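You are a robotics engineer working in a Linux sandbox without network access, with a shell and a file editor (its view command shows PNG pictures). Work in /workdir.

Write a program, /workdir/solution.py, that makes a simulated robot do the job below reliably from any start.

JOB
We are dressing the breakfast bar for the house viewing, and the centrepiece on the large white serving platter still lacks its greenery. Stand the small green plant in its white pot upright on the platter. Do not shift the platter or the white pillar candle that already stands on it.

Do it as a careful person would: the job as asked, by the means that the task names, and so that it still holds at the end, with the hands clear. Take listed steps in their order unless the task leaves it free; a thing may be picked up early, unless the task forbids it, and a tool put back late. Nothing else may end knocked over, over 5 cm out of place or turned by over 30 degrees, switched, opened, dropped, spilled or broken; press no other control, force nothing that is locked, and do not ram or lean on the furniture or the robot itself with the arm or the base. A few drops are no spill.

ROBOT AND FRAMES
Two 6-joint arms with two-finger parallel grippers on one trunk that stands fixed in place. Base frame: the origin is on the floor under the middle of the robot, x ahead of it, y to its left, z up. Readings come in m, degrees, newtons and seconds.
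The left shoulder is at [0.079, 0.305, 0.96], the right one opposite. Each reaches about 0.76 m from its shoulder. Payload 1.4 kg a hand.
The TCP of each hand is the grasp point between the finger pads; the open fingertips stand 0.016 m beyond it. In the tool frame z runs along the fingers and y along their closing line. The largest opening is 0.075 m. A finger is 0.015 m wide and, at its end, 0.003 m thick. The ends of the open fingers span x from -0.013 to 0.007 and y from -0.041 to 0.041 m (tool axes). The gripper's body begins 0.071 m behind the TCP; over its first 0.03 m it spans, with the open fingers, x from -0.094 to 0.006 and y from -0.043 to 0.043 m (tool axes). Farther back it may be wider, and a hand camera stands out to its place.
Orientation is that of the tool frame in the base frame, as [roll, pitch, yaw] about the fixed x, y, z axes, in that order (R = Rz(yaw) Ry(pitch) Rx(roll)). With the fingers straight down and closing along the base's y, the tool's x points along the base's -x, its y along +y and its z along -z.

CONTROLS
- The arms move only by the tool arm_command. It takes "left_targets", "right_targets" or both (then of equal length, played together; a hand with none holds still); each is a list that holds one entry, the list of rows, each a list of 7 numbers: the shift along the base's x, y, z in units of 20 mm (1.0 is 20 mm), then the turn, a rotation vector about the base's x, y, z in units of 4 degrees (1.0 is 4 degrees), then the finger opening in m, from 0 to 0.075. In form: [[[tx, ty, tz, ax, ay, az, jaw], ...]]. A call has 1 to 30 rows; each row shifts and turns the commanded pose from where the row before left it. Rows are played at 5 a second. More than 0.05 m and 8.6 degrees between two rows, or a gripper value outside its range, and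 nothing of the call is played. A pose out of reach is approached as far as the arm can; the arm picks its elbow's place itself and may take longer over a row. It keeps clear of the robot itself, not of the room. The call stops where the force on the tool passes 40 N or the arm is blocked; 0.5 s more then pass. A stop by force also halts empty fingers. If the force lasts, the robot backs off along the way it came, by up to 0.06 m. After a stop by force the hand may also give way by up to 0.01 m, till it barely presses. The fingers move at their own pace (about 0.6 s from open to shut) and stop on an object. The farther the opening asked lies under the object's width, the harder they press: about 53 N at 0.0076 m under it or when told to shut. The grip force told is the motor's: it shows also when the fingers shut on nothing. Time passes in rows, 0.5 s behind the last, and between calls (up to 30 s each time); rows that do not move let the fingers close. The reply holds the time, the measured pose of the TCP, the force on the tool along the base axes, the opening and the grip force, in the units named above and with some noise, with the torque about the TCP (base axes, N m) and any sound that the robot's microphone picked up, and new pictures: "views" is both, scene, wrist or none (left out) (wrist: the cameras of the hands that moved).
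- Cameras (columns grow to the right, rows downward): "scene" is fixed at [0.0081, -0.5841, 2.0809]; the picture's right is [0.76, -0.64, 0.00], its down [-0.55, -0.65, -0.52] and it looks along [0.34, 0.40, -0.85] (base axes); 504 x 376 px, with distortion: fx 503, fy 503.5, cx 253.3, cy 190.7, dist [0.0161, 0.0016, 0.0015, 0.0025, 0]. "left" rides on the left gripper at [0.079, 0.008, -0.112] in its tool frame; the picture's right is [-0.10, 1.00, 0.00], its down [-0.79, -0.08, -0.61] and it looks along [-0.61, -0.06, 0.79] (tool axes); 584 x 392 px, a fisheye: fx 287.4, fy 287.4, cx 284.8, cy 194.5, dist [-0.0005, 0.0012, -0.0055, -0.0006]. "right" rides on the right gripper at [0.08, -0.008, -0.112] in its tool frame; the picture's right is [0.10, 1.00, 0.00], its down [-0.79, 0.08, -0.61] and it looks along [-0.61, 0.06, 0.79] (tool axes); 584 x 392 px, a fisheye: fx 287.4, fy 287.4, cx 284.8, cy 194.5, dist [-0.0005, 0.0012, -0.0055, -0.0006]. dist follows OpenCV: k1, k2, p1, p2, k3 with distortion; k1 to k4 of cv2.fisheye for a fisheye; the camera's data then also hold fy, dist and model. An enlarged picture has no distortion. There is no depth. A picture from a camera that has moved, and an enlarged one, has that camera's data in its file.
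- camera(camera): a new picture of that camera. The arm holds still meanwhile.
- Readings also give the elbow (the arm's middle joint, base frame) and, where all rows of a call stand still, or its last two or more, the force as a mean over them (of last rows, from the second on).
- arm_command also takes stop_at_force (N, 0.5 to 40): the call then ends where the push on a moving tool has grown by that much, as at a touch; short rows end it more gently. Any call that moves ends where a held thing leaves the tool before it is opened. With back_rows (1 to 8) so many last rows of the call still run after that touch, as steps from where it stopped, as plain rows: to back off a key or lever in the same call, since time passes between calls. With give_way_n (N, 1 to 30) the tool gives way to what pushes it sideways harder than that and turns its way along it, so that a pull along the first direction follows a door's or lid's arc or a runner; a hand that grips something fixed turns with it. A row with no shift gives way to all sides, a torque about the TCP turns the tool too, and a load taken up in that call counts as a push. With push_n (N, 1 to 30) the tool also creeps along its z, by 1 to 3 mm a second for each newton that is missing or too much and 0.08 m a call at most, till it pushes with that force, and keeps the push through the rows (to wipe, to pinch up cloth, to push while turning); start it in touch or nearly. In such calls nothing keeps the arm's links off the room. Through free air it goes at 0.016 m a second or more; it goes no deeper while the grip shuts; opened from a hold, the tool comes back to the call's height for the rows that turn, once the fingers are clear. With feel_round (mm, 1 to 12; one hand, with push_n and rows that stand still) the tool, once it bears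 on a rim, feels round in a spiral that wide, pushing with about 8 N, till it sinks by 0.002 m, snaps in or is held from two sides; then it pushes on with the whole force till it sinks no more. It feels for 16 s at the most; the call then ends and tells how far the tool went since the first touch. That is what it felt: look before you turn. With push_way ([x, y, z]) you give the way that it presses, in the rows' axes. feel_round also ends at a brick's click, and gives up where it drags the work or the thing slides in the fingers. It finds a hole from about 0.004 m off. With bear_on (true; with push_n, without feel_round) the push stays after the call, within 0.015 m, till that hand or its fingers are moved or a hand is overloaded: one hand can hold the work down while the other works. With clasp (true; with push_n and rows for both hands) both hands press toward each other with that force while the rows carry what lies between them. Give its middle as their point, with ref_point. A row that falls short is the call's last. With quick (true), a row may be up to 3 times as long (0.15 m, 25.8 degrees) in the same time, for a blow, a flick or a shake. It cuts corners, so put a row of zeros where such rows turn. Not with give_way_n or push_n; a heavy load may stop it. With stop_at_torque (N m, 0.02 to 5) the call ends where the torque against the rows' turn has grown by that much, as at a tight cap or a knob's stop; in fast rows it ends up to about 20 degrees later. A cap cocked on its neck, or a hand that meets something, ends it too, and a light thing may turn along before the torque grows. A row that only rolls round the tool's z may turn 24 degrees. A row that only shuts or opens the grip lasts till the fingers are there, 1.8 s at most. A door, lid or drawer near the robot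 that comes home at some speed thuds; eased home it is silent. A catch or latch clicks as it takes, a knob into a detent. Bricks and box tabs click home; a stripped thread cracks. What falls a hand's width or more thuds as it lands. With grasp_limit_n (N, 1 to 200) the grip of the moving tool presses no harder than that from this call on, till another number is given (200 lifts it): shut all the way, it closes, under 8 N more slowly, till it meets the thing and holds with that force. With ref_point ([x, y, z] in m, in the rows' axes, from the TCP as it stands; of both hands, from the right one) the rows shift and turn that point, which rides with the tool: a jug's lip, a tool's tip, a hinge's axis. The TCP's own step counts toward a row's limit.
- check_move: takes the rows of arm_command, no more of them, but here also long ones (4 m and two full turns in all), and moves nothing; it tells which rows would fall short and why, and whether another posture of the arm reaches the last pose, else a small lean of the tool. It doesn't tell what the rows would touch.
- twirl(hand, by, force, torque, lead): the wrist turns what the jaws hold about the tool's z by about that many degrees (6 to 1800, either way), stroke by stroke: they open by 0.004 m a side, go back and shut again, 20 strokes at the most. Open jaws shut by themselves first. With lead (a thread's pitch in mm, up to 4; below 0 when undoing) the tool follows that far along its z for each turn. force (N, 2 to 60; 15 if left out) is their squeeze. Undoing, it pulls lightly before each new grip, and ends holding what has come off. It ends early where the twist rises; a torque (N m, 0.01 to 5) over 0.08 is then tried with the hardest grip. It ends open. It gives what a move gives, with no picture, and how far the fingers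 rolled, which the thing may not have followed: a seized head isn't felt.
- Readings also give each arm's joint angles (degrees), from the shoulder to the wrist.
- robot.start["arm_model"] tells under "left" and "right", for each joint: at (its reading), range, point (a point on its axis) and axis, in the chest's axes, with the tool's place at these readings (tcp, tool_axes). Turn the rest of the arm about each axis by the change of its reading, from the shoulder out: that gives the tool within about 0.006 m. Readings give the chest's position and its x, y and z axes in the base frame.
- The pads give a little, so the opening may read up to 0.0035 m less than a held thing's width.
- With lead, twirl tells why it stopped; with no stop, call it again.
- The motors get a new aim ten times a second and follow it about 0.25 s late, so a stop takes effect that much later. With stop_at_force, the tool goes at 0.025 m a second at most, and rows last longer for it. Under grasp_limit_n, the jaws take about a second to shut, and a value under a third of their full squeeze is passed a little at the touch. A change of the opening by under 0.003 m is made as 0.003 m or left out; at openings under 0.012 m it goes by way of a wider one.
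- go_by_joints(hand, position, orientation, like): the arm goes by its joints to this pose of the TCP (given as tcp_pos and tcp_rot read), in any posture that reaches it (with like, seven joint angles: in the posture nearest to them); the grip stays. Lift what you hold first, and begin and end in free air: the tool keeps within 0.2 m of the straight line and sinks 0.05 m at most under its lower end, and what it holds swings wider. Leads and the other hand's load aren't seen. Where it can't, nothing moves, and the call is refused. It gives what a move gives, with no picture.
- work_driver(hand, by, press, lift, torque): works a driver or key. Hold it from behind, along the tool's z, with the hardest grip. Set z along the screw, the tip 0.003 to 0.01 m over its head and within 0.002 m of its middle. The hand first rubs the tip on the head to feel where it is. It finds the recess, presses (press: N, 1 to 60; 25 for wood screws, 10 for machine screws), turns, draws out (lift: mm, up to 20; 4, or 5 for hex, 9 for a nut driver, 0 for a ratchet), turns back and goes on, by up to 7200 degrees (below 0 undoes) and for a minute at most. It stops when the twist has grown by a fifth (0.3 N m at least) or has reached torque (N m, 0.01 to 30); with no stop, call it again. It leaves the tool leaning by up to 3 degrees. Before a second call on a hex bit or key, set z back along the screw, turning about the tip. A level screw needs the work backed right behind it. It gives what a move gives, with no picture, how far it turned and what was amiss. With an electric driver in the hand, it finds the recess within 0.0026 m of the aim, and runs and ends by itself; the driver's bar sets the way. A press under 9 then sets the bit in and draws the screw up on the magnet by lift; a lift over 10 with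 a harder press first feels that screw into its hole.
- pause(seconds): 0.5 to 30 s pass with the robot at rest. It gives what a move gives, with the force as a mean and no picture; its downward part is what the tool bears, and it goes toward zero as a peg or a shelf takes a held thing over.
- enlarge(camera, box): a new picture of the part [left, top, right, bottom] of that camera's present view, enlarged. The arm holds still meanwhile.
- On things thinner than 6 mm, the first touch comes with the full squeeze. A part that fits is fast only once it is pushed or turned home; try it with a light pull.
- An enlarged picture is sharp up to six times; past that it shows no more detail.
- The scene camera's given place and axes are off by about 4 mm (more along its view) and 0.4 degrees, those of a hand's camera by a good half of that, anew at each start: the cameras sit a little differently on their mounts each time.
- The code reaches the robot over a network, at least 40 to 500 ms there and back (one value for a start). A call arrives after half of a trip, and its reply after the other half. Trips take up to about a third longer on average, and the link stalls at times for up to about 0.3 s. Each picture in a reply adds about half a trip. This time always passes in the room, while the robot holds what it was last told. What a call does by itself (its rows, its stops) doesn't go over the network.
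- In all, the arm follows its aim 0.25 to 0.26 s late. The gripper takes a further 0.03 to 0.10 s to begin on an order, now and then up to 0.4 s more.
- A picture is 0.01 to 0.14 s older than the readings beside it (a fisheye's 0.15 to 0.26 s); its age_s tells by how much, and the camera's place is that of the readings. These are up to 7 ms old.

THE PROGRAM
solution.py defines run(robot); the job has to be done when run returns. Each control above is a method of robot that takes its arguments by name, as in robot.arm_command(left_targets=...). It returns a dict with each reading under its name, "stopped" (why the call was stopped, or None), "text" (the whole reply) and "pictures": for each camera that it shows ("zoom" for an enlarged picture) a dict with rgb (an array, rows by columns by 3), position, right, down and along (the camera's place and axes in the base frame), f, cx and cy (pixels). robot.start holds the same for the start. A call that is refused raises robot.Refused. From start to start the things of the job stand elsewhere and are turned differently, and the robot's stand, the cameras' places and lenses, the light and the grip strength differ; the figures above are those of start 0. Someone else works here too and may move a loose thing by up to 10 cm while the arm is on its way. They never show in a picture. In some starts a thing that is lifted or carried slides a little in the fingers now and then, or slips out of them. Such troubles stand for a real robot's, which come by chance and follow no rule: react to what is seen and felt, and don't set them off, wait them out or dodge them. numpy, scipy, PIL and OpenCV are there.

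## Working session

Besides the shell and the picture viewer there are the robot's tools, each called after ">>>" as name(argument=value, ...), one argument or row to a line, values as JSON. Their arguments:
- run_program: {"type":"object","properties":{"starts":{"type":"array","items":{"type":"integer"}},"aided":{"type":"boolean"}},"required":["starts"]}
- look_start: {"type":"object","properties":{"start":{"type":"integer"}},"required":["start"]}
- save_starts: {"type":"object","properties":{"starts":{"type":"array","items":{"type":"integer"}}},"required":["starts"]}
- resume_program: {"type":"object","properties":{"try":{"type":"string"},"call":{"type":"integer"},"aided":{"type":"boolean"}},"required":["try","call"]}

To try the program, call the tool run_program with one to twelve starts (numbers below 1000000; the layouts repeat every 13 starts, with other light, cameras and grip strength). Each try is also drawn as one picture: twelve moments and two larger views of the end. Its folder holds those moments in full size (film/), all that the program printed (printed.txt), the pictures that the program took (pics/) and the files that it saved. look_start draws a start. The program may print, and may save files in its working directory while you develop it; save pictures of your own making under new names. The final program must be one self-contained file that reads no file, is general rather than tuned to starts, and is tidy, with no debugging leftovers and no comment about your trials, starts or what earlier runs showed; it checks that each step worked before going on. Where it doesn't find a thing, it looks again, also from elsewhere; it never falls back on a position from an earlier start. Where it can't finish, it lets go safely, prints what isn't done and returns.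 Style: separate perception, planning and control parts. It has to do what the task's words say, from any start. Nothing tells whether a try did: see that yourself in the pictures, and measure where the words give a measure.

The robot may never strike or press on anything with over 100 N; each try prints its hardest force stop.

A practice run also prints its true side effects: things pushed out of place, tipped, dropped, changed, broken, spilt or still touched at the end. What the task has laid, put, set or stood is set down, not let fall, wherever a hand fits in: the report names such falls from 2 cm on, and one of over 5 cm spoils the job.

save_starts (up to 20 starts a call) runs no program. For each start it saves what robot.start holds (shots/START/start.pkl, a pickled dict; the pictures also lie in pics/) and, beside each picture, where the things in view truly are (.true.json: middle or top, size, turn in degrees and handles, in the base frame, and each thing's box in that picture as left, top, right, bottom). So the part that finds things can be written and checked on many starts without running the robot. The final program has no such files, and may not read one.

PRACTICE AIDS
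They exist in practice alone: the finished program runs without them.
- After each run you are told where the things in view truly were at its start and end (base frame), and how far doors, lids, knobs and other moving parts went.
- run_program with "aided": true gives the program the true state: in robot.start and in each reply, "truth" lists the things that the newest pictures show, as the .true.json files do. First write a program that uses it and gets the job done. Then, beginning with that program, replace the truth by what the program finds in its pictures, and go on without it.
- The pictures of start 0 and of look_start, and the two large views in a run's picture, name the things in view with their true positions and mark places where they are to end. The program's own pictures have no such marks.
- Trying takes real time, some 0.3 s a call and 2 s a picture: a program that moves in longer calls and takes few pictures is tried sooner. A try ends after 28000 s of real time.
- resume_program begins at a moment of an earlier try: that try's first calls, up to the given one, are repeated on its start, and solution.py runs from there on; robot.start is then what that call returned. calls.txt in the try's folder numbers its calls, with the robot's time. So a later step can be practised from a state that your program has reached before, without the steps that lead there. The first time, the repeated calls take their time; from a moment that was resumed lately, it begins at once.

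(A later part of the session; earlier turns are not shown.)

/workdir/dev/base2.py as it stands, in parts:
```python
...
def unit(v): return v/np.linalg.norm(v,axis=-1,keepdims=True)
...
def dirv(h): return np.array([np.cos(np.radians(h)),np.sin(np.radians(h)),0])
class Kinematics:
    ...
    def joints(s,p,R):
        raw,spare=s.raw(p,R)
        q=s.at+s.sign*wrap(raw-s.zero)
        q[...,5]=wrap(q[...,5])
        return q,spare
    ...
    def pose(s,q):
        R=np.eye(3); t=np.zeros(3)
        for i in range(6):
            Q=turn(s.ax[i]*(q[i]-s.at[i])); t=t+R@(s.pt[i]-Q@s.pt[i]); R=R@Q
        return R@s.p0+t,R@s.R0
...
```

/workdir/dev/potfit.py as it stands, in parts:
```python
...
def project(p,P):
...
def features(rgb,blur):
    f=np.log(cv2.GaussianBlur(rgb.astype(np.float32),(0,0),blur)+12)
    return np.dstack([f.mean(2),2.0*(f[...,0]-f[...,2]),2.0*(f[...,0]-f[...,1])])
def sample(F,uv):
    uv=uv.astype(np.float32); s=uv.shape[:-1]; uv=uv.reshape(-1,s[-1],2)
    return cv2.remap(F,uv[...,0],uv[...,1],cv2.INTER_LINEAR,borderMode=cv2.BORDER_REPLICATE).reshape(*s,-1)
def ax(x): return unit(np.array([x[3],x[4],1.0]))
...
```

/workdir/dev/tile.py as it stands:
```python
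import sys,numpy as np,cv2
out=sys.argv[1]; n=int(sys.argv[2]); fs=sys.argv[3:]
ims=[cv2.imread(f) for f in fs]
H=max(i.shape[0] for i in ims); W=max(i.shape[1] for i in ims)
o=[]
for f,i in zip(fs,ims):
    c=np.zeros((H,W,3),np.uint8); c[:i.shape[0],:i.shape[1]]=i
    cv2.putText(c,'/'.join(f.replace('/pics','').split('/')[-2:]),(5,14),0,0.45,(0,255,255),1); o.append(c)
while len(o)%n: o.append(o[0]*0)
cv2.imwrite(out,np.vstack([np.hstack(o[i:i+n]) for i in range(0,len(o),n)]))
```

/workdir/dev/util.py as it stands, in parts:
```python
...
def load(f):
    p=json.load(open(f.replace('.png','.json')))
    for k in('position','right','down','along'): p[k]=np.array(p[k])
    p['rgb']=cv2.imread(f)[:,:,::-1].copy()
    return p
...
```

View /workdir/dev/t.png

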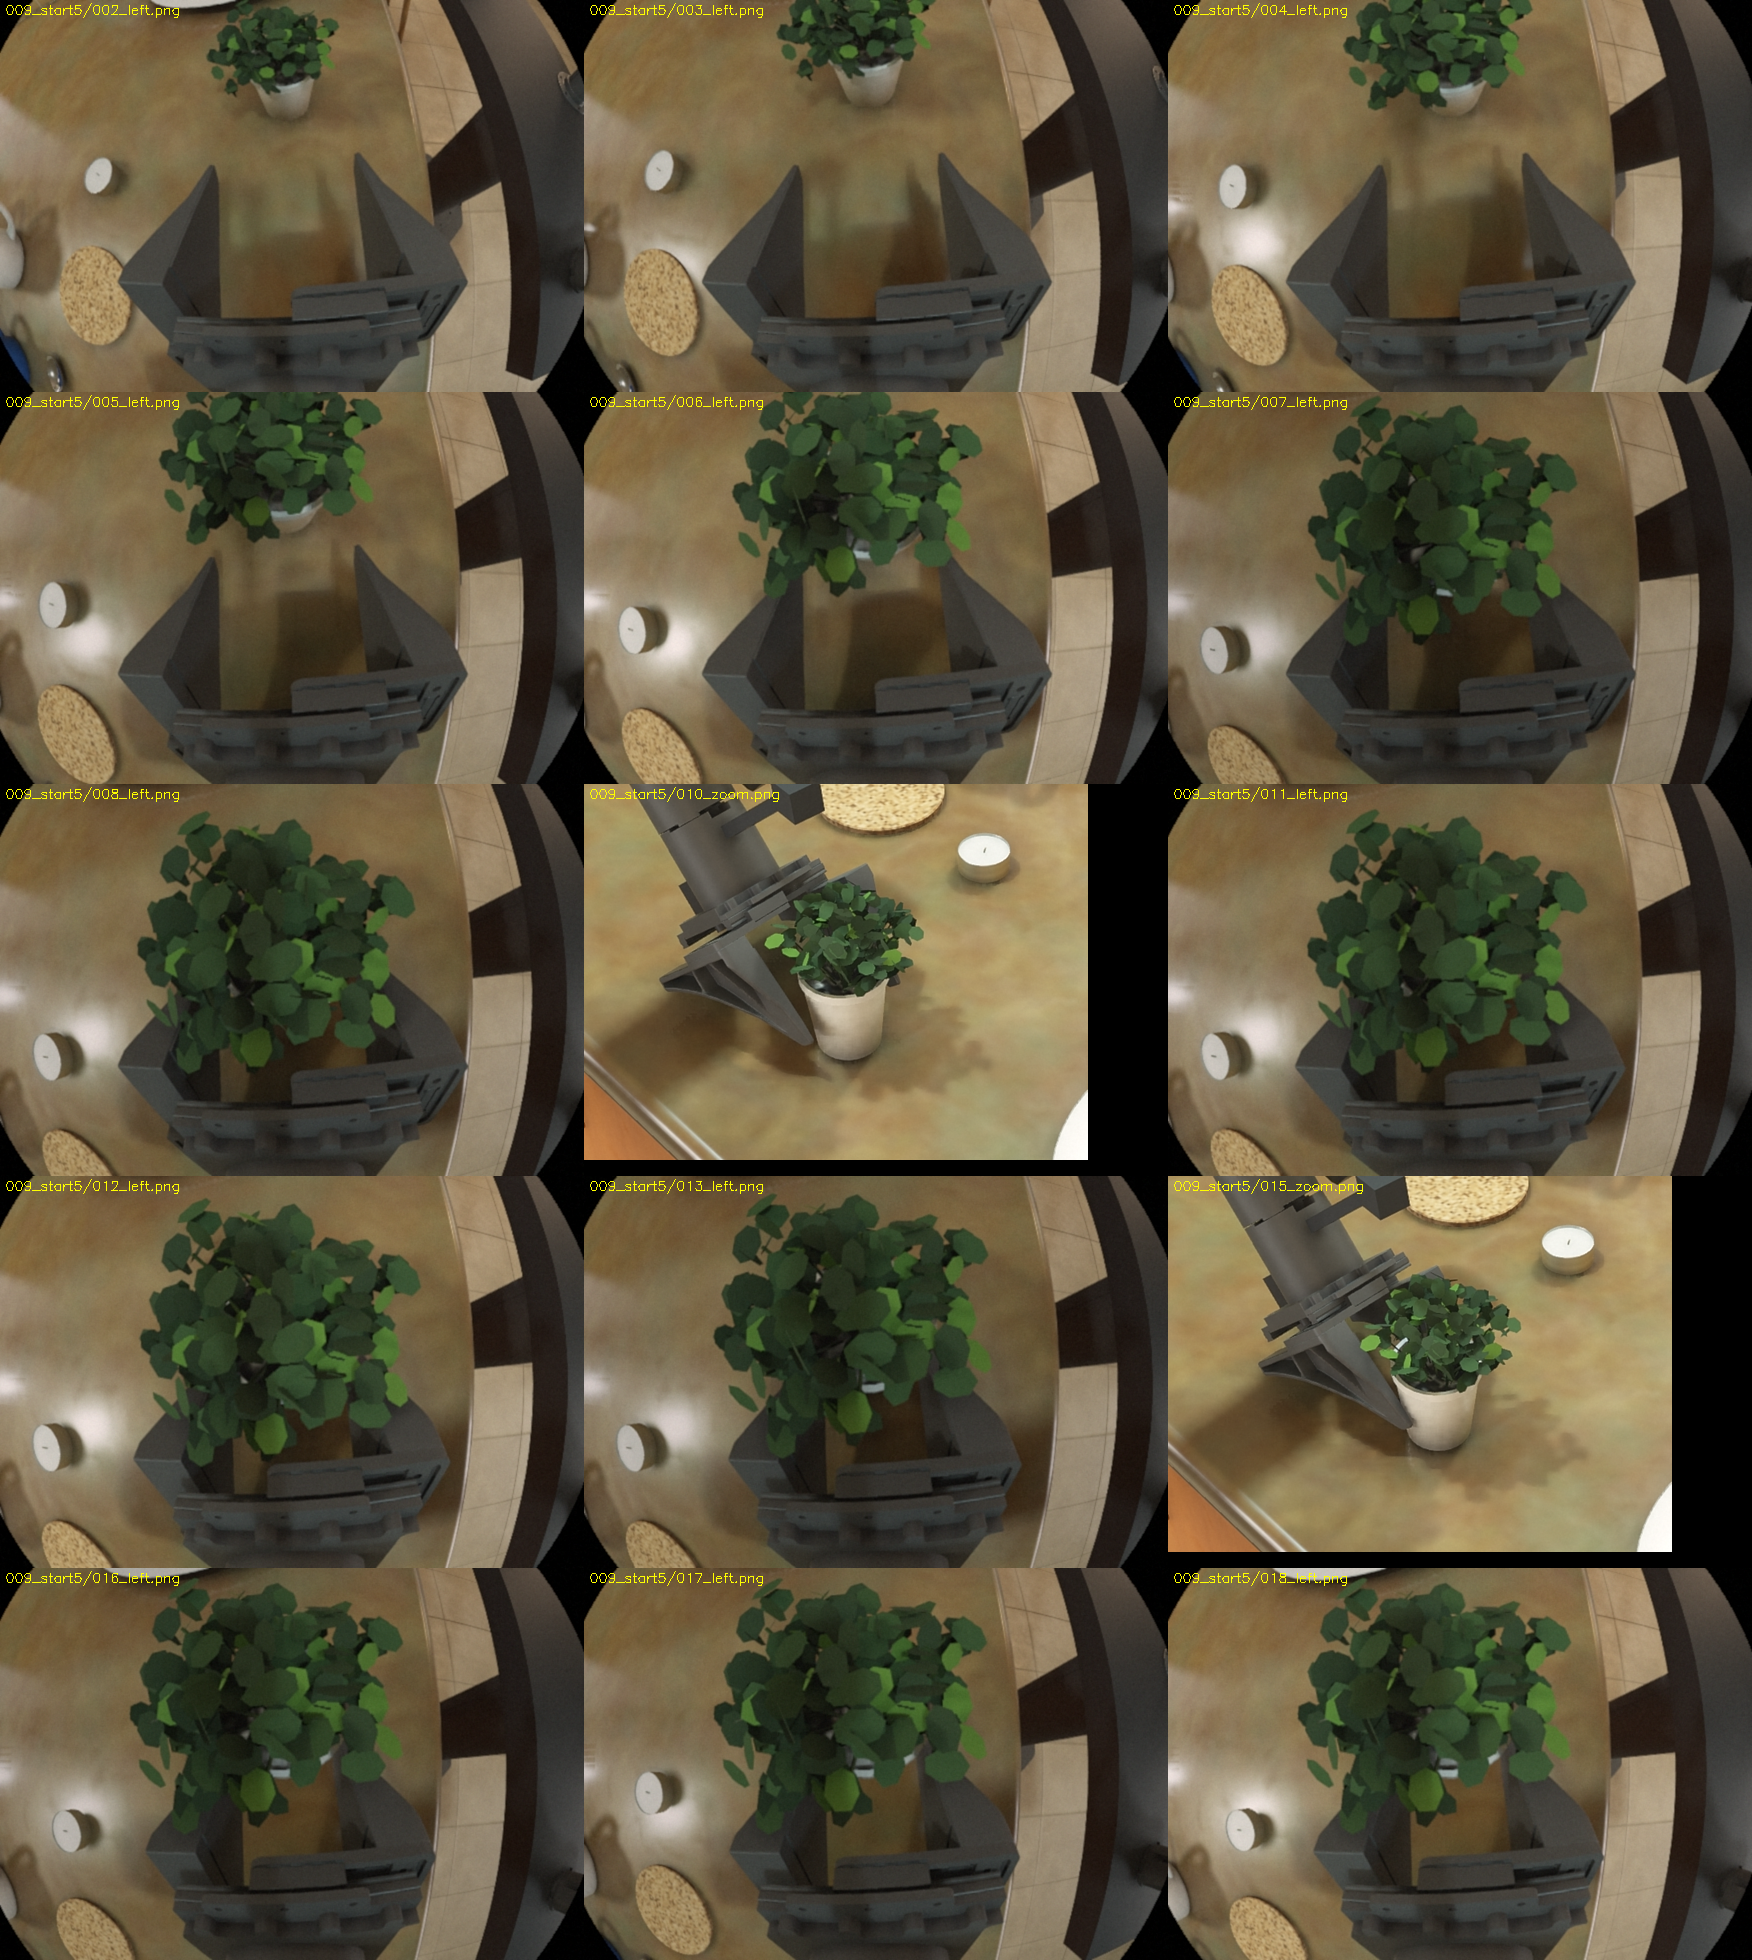

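```bash
cd /workdir; python3 dev/tile.py dev/t.png 4 $(for i in 0 1 2 3 4 5 6 7 8 9 10 11 12 13 14 15 16 17 18 19; do echo shots/$i/pics/000_scene.png; done); grep -h "plant" runs/004_start10/printed.txt | cut -c1-150 | uniq | head -4
```

```text
{'name': 'small pot plant', 'centre': [0.433, 0.135, 0.955], 'size': [0.102, 0.092, 0.11], 'yaw': 95.0, 'tilt': 0, 'foot_top_z': [0.9, 1.01]}
{'name': 'small pot plant', 'centre': [0.461, 0.228, 0.931], 'size': [0.102, 0.092, 0.11], 'yaw': 146.0, 'tilt': 72, 'foot_top_z': [0.849, 1.013]}
{'name': 'small pot plant', 'centre': [0.461, 0.228, 0.931], 'size': [0.102, 0.092, 0.11], 'yaw': 147.0, 'tilt': 72, 'foot_top_z': [0.849, 1.013]}
```

View /workdir/dev/t.png

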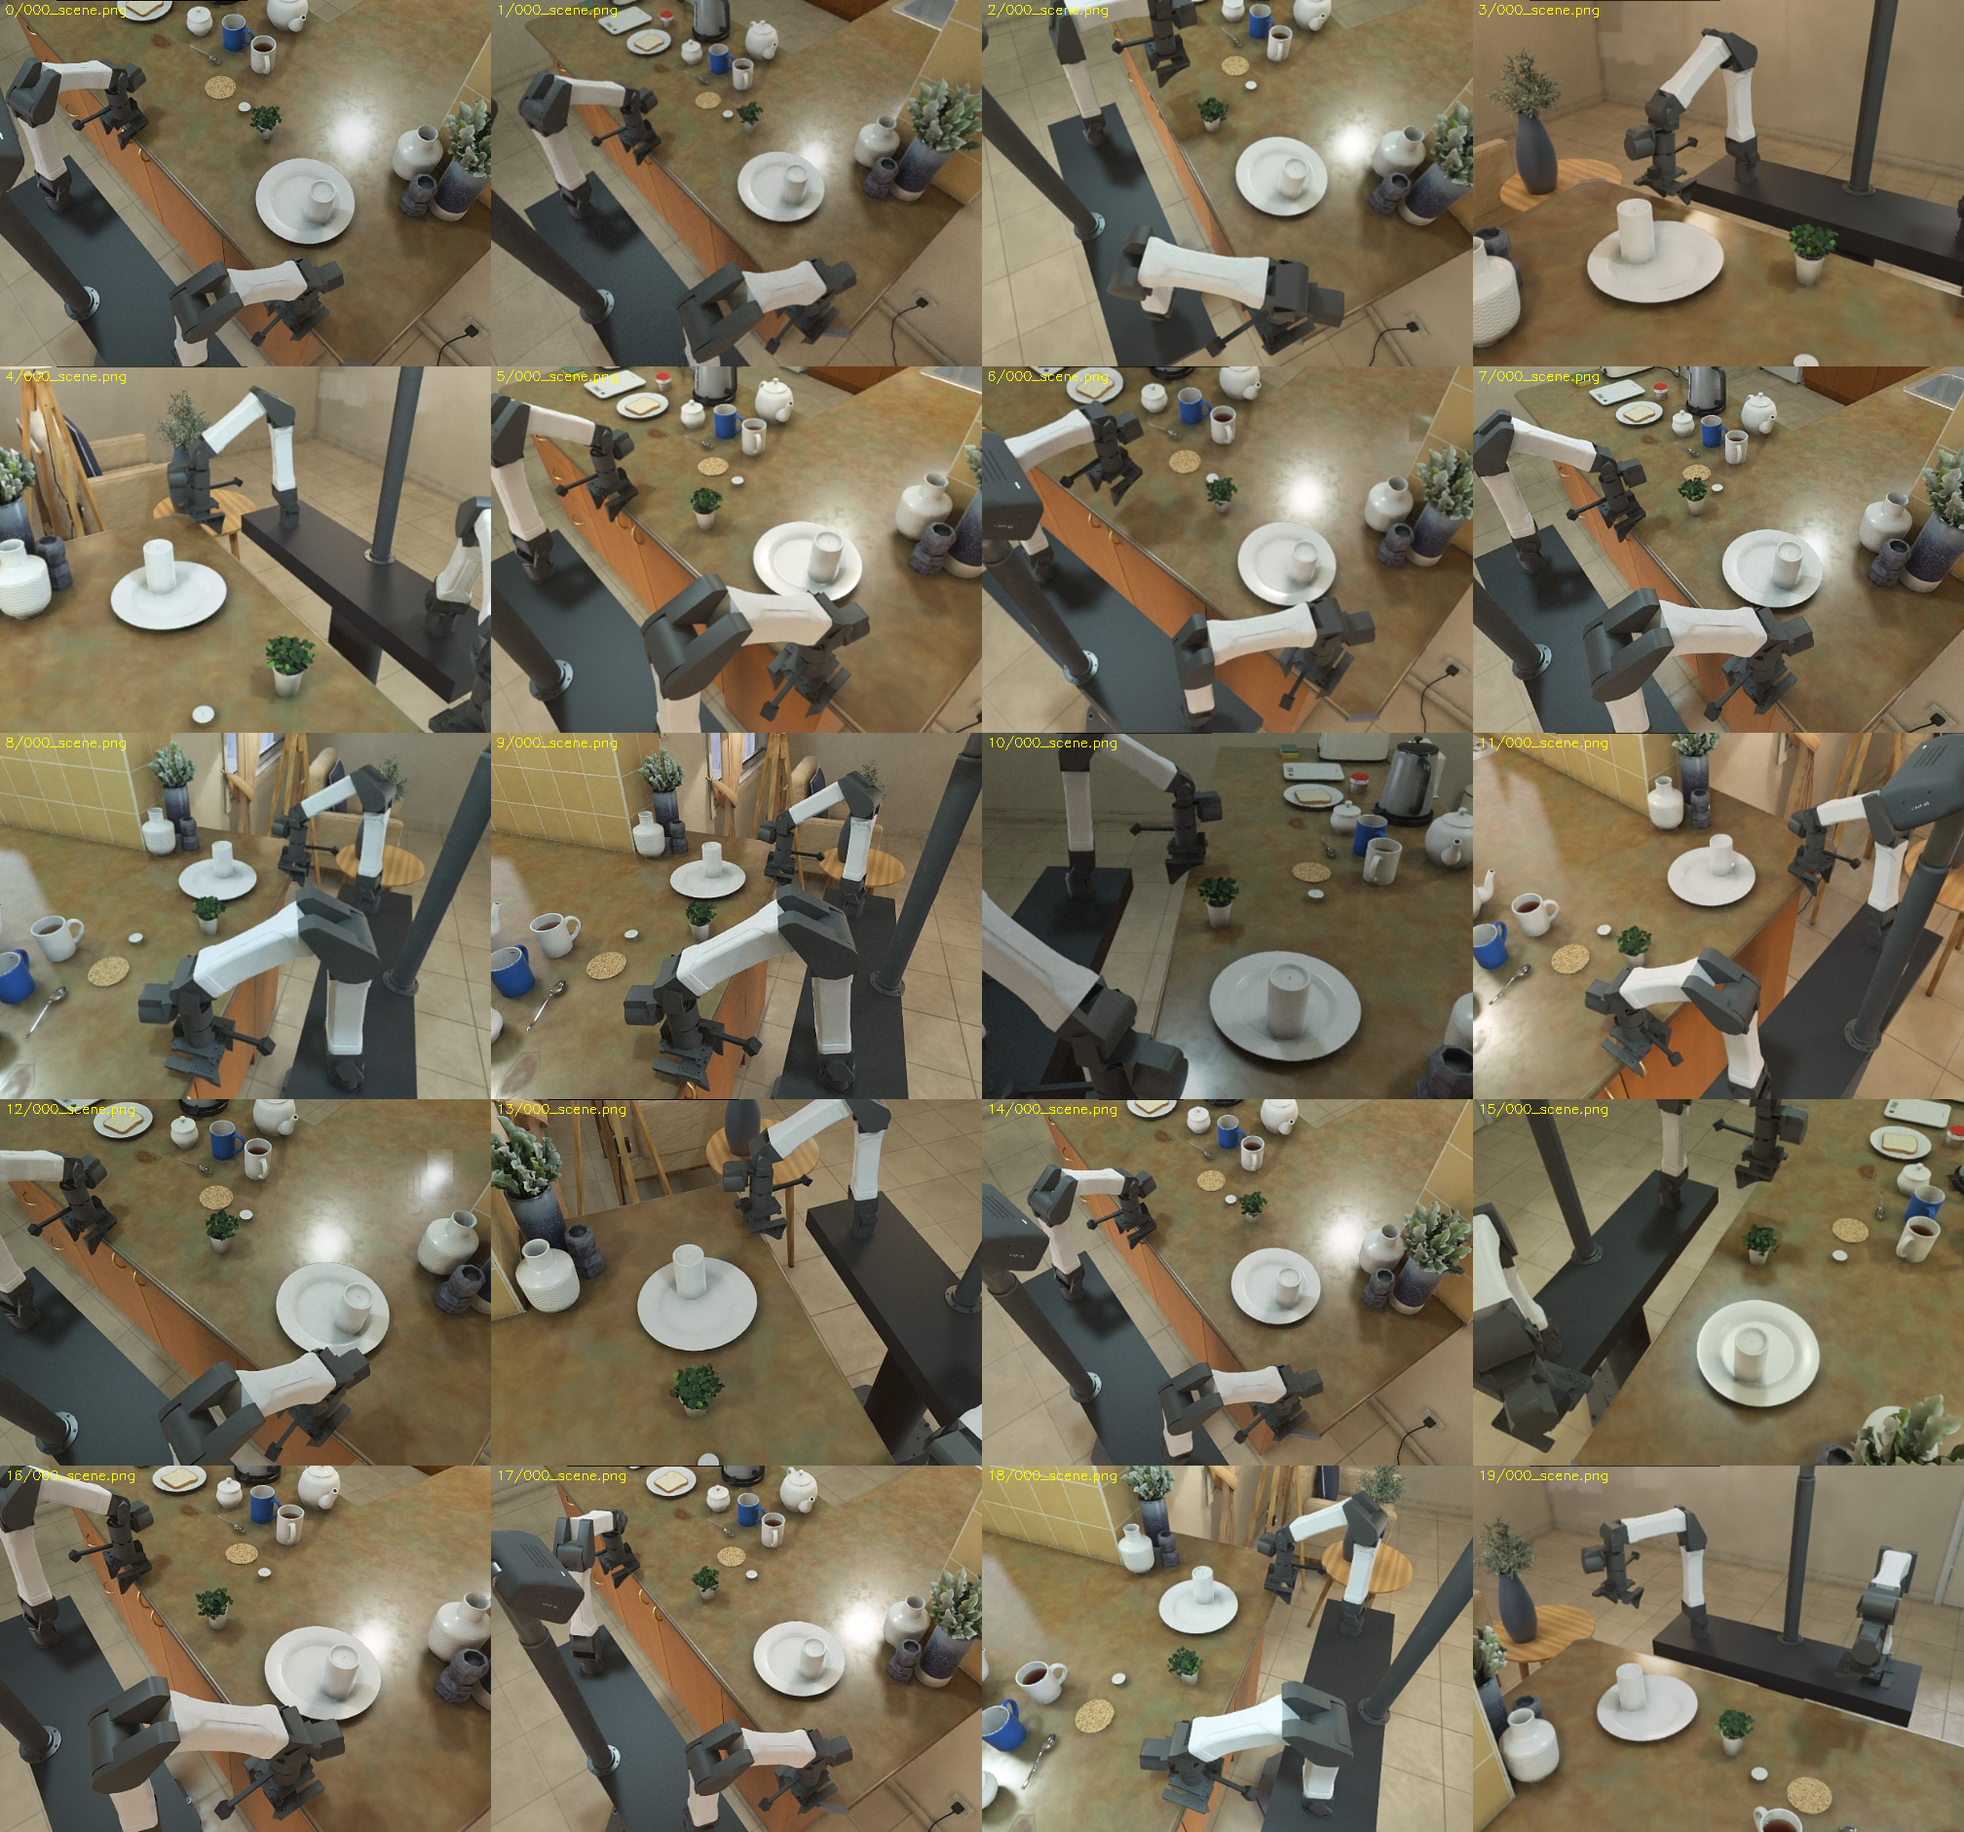

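```bash
cd /workdir; cat > dev/t4.py <<'E'
from base2 import *
from util import load
from potfit import ax
from scipy.optimize import least_squares
np.set_printoptions(precision=1,suppress=True,linewidth=170)
data=pickle.load(open('dev/carve.pkl','rb'))
for run,st,P in(('007_start5',5,(0.479,0.115)),('007_start7',7,(0.547,0.161)),('007_start17',17,(0.488,0.301)),('006_start13',13,(0.641,0.074)),('006_start1',1,(0.669,0.183))):
    S=pickle.load(open(f'shots/{st}/start.pkl','rb')); k=Kinematics(S,'left'); c=S['pictures']['left']
    R0=Rot.from_euler('xyz',S['left_tcp_rot'],degrees=True).as_matrix(); C0=np.array([c['right'],c['down'],c['along']]).T
    mR=R0.T@C0; mp=R0.T@(np.array(c['position'])-S['left_tcp_pos'])
    obs=[]
    for f,x,yaw in data:
        if run+'/' not in f: continue
        p=load(f); R=Rot.from_matrix(np.array([p['right'],p['down'],p['along']]).T@mR.T).as_matrix(); t=p['position']-R@mp
        obs.append((k.joints(t,R)[0],R.T@(x[:3]-t),R.T@ax(x))); Y=yaw
    G=np.array([*P,.9])-.008*dirv(Y)
    def res(b):
        o=[]
        for q,c,a in obs:
            t,R=k.pose(q+b[:6]); o.append(np.r_[(t+R@(c+b[6:9])-G)*1000,np.degrees((R@a)[:2])])
        return np.array(o)
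    s=least_squares(lambda b:np.r_[res(b).ravel()*np.tile([1,1,1,.3,.3],len(obs)),b[:6]/.04,b[6:]/.002],np.zeros(9))
    print(run,np.degrees(s.x[:6]),s.x[6:]*1000); print(res(s.x).T)
E
python3 dev/t4.py
```

```text
007_start5 [-0.1 -0.4  0.4  0.5  0.7  0.9] [ 3.5  0.3 -5.9]
[[-0.1 -0.1 -0.1 -0.7  0.9  0.9  0.4 -0.6]
 [-1.2 -0.8 -0.5  0.3  1.8  0.2 -0.2  0.1]
 [-0.4 -0.1 -0.1  0.3  0.1  0.  -0.6  0.5]
 [-2.6 -2.8 -2.4 -2.3 -2.9 -2.6 -1.7 -1.4]
 [ 0.6  0.1 -0.3 -1.2 -0.6  0.6  0.7  2. ]]
007_start7 [ 0.1 -2.   1.9 -2.6 -0.4 -1. ] [ 5.1  1.5 -8.5]
[[-0.  -0.3  0.1  0.9  1.3  0.4 -0.3 -0.4  1.3]
 [ 0.  -0.8 -0.2 -1.5  2.3 -0.  -0.1  0.  -0.6]
 [-2.3 -1.5  0.2  3.   0.4 -2.  -1.1  0.5  2.8]
 [-2.7 -3.1 -2.7 -2.6 -2.8 -2.7 -3.1 -2.5 -1.9]
 [ 0.3 -0.1 -1.  -1.7 -1.1  0.4  1.5  2.2  2.2]]
007_start17 [ 1.4 -2.6  1.6 -2.3  2.8  0.1] [ 4.1  1.4 -7.5]
[[ 0.5  0.   0.3  0.8  0.1  0.   0.2  0.4  0.4]
 [-0.9 -0.5 -0.4 -0.8  2.   0.5 -0.2 -0.4  0.6]
 [-2.2 -0.9 -0.1  2.6 -0.2 -1.4 -0.8  0.3  2.6]
 [-2.4 -2.9 -2.5 -2.  -2.5 -2.8 -2.9 -2.8 -2. ]
 [-0.6 -1.1 -1.  -1.7 -1.2 -0.6  0.2  0.6  0.8]]
006_start13 [ 0.1  0.7 -0.6  2.1  1.5  4. ] [ 3.9  0.5 -2.8]
[[ 1.  -3.   0.2 -0.3  1.   0.2]
 [-1.1 -0.7  1.6  1.3 -0.7  0. ]
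 [-4.7  1.7  0.9  0.3  1.5  0.3]
 [-0.2 -2.3 -4.2  0.2 -3.7  0.3]
 [ 0.1  2.2  3.   1.2  2.9  1.1]]
006_start1 [ 0.7 -0.6  1.3 -0.3  1.8 -0.9] [-0. -0. -2.]
[[-0.9  0.7  0.7 -0.4  0. ]
 [-0.2  0.6  0.   0.6 -1.1]
 [-1.1 -0.4  0.7 -0.1  0.7]
 [-1.6 -3.7 -4.5 -4.6 -5.2]
 [-0.4  0.1  1.1  1.1  1.2]]
```

```bash
cd /workdir; cat > dev/calib.py <<'E'
from base2 import *
from util import load
import potfit as pf
from scipy.optimize import least_squares
np.set_printoptions(precision=2,suppress=True,linewidth=170)
def outline(eye,foot,axis,g,spec=None):
    rf,e,r2,z2,rl,zt=g
    v=eye-foot; zc=v@axis; e1=v-zc*axis; rho=np.linalg.norm(e1); e1=e1/rho; e2=np.cross(axis,e1)
    pt=lambda r,z,a: foot+np.outer(r*np.cos(a),e1)+np.outer(r*np.sin(a),e2)+np.outer(z+0*a,axis)
    k=(r2-rf-e)/(z2-e); ac=np.arccos((rf+e+k*(zc-e))/rho); al=np.arccos(rl/rho)
    P=[];T=[];K=[]
    for s in(-1,1):
        z=np.linspace(.006,.052,20); r=rf+e+k*(z-e); a=np.full(20,s*ac)
        P.append(pt(r,z,a)); T.append(pt(r+k*1e-3*s,z+1e-3*s,a)); K+=[0]*20
        z=np.linspace(z2+.0015,zt-.0015,3); a=np.full(3,s*al); r=np.full(3,rl)
        P.append(pt(r,z,a)); T.append(pt(r,z+1e-3*s,a)); K+=[1]*3
    a=np.linspace(-1.2,1.2,16); o=np.ones(16)
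    p=pt(o*rf,e,a); t=pt(o*rf,e,a+.05)-p; m=unit(np.cross(t,eye-p)); m*=-np.sign(m@axis)[:,None]
    P.append(p+e*m); T.append(p+e*m+t); K+=[2]*16
    P.append(pt(o*rl,zt,a)); T.append(pt(o*rl,zt,a-.05)); K+=[3]*16
    P.append(pt(o*rl,z2,a)); T.append(pt(o*rl,z2,a-.05)); K+=[4]*16
    return np.vstack(P),np.vstack(T),np.array(K)
data=pickle.load(open('dev/carve.pkl','rb'))
runs=(('007_start5',5,(0.479,0.115)),('007_start7',7,(0.547,0.161)),('007_start17',17,(0.488,0.301)),('006_start13',13,(0.641,0.074)),('006_start1',1,(0.669,0.183)))
g=np.array([.0185,.003,.0271,.058,.029,.0655]); views=[]
for ri,(run,st,P) in enumerate(runs):
    for f,x,yaw in data:
        if run+'/' not in f: continue
        p=load(f); F=pf.features(p['rgb'],.8)
        Pp,T,K=outline(p['position'],x[:3],pf.ax(x),g); uv=pf.project(p,Pp); t=unit(pf.project(p,T)-uv); n=np.stack([t[:,1],-t[:,0]],1)
        reach=5; s=np.arange(-reach-.5,reach+.51,.25)
        pr=sum(pf.sample(F,uv[:,None]+s[None,:,None]*n[:,None]+k*t[:,None]) for k in(-1.5,0,1.5))/3
        gr=np.linalg.norm(pr[:,4:]-pr[:,:-4],axis=-1); s=s[2:-2]
        i=(gr*np.exp(-.5*(s/(.9*reach))**2)).argmax(1); w=gr[np.arange(len(i)),i]
        views.append(dict(ri=ri,p=p,x=x,q=uv+s[i][:,None]*n,n=n,w=w/(w+.04),K=K,G=np.array([*P,.9])-.008*dirv(yaw),f=f))
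# each view: free pose, then look at residuals per edge kind
def fit(v,g,fixaxis=None):
    def res(y):
        a=pf.ax(y) if fixaxis is None else fixaxis
        return ((pf.project(v['p'],outline(v['p']['position'],y[:3],a,g)[0])-v['q'])*v['n']).sum(1)
    s=least_squares(lambda y:res(y)*v['w'],v['x'],loss='cauchy',f_scale=.5,x_scale=[1e-3]*3+[.02]*2); return s.x,res(s.x)
def total(z):
    g=z[:6]; o=[]
    for i,v in enumerate(views):
        y=z[6+5*i:11+5*i]
        r=((pf.project(v['p'],outline(v['p']['position'],y[:3],pf.ax(y),g)[0])-v['q'])*v['n']).sum(1)*v['w']
        r=np.sign(r)*np.sqrt(np.log1p((r/.5)**2))*.5
        # tilt and foot offset are tied by a turn about the wrist
        eye=v['p']['position']; d=unit((v['G']-eye)*[1,1,0]); 
        o+=[r,[(y[3:]@d[:2]+(y[2]-.9)/.27)/.01*.7,(y[:3]-v['G'])@d/.004*.5]]
    return np.concatenate(o)
from scipy.sparse import lil_matrix
z=np.r_[g,np.concatenate([v['x'] for v in views])]; m=len(total(z))//len(views); J=lil_matrix((m*len(views),len(z))); J[:,:6]=1
for i in range(len(views)): J[m*i:m*i+m,6+5*i:11+5*i]=1
s=least_squares(total,z,jac_sparsity=J,x_scale=np.r_[[1e-3]*6,np.tile([1e-3]*3+[.02]*2,len(views))],max_nfev=60)
g=s.x[:6]; print(g*1000)
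for v in views:
    y,r=fit(v,g); d=unit((v['G']-v['p']['position'])*[1,1,0])
    print(v['f'][5:],'range %.1f z %.1f tilt %.1f tie %.1f'%((y[:3]-v['G'])@d*1000,(y[2]-.9)*1000,np.degrees(y[3:]@d[:2]),np.degrees(y[3:]@d[:2]+(y[2]-.9)/.27)),np.array([np.median(r[v['K']==k]) for k in range(5)]))
E
python3 dev/calib.py
```

```text
[17.84  2.82 26.65 56.26 28.57 62.74]
007_start5/pics/005_zoom.png range 4.2 z 3.5 tilt -0.3 tie 0.4 [ 0.03 -0.18 -0.1   0.06 -0.13]
007_start5/pics/007_zoom.png range 2.4 z 2.4 tilt -0.3 tie 0.2 [-0.02 -0.11  0.14  0.23  0.09]
007_start5/pics/009_zoom.png range 0.2 z 1.2 tilt 0.3 tie 0.5 [-0.12  0.13  0.04  0.11 -0.  ]
007_start5/pics/012_zoom.png range -2.2 z -0.1 tilt 0.4 tie 0.4 [ 0.1   0.01 -0.06 -0.07  0.13]
007_start5/pics/014_zoom.png range 1.5 z 1.0 tilt 0.2 tie 0.4 [-0.05  0.   -0.01  0.07  0.13]
007_start5/pics/016_zoom.png range 4.3 z 3.7 tilt -0.4 tie 0.4 [ 0.03 -0.22  0.04  0.06  0.08]
007_start5/pics/019_zoom.png range 4.3 z 4.1 tilt -0.5 tie 0.4 [0.   0.02 1.17 0.09 0.01]
007_start5/pics/023_zoom.png range 2.6 z 5.0 tilt -1.8 tie -0.7 [ 0.02 -1.45  0.04  0.27 -0.05]
007_start7/pics/005_zoom.png range -1.4 z -12.9 tilt 2.8 tie 0.0 [-0.06 -0.24  0.08  0.48 -0.09]
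007_start7/pics/007_zoom.png range -0.5 z -11.7 tilt 2.2 tie -0.2 [ 0.02 -0.21  0.06 -0.22  0.33]
007_start7/pics/009_zoom.png range 1.1 z -8.4 tilt 1.7 tie -0.1 [ 0.12 -0.12 -0.09 -0.08 -0.02]
007_start7/pics/012_zoom.png range 2.8 z -4.2 tilt 0.8 tie -0.1 [ 0.07 -0.13 -0.08 -0.26  0.12]
007_start7/pics/014_zoom.png range 2.6 z -8.0 tilt 1.4 tie -0.3 [ 0.17 -0.61 -0.15 -0.03  0.05]
007_start7/pics/016_zoom.png range -0.9 z -12.8 tilt 2.6 tie -0.1 [-0.02 -0.42  0.07  0.65  0.02]
007_start7/pics/019_zoom.png range -1.8 z -11.5 tilt 1.6 tie -0.9 [ 0.02 -0.25  0.08  0.06  0.06]
007_start7/pics/021_zoom.png range -1.8 z -9.1 tilt 1.1 tie -0.8 [ 0.02 -0.05 -0.11  0.12 -0.05]
007_start7/pics/023_zoom.png range -0.2 z -5.7 tilt 0.4 tie -0.8 [ 0.14 -0.73  0.13  0.11  0.09]
007_start17/pics/005_zoom.png range -4.0 z -15.4 tilt 3.1 tie -0.2 [-0.    0.17 -0.08  0.26  0.04]
007_start17/pics/007_zoom.png range -4.2 z -17.1 tilt 3.6 tie -0.0 [-0.12  0.3   0.07  0.12  0.03]
007_start17/pics/010_zoom.png range -4.4 z -17.3 tilt 3.7 tie -0.0 [-0.1   0.32  0.05  0.02 -0.04]
007_start17/pics/012_zoom.png range -4.1 z -15.6 tilt 3.5 tie 0.2 [-0.35  0.54  0.06  0.07  0.07]
007_start17/pics/015_zoom.png range -3.2 z -17.5 tilt 3.7 tie -0.0 [-0.08  0.01  0.03  0.1  -0.07]
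007_start17/pics/017_zoom.png range -4.0 z -15.1 tilt 3.2 tie -0.0 [-0.05  0.14  0.08  0.07 -0.01]
007_start17/pics/020_zoom.png range -2.5 z -10.9 tilt 1.9 tie -0.4 [-0.05  0.04  0.1   0.47 -0.12]
007_start17/pics/022_zoom.png range 0.2 z -5.4 tilt 0.4 tie -0.8 [-0.03  0.01  0.02  0.31 -0.06]
007_start17/pics/024_zoom.png range 2.2 z 0.9 tilt -1.0 tie -0.8 [-0.02  0.04 -0.04  0.1  -0.12]
006_start13/pics/005_zoom.png range 7.0 z 13.6 tilt -2.5 tie 0.4 [ 0.01 -0.15  0.01  2.75 -0.22]
006_start13/pics/007_zoom.png range 2.8 z 16.6 tilt -3.2 tie 0.3 [-0.05  0.12  0.04  0.52 -0.24]
006_start13/pics/011_zoom.png range -0.2 z 14.4 tilt -3.4 tie -0.3 [-0.01  0.45  0.03 -0.29  0.18]
006_start13/pics/013_zoom.png range -0.6 z 14.4 tilt -2.7 tie 0.4 [ 0.12  0.37 -0.09 -0.2   0.1 ]
006_start13/pics/020_zoom.png range 0.7 z 17.1 tilt -3.8 tie -0.1 [-0.16  0.26  0.11 -0.06  0.13]
006_start13/pics/022_zoom.png range -0.8 z 16.1 tilt -2.3 tie 1.1 [ 0.2   0.17 -0.07 -0.19  0.12]
006_start1/pics/007_zoom.png range -0.9 z 4.9 tilt -0.1 tie 0.9 [-0.15  0.11 -0.01  0.63 -0.27]
006_start1/pics/010_zoom.png range -1.3 z 3.5 tilt -1.4 tie -0.6 [ 0.07  0.14 -0.04 -0.09  0.02]
006_start1/pics/013_zoom.png range -0.7 z 3.6 tilt -1.9 tie -1.2 [-0.05  0.35 -0.06  0.01 -0.23]
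006_start1/pics/018_zoom.png range -1.3 z 4.3 tilt -0.7 tie 0.2 [-0.18  0.09  0.11 -0.08  0.2 ]
006_start1/pics/021_zoom.png range -1.0 z 4.1 tilt -1.7 tie -0.8 [ 0.15  0.15 -0.17  0.1  -0.31]/workdir/dev/calib.py:10: RuntimeWarning: invalid value encountered in arccos
  k=(r2-rf-e)/(z2-e); ac=np.arccos((rf+e+k*(zc-e))/rho); al=np.arccos(rl/rho)
```

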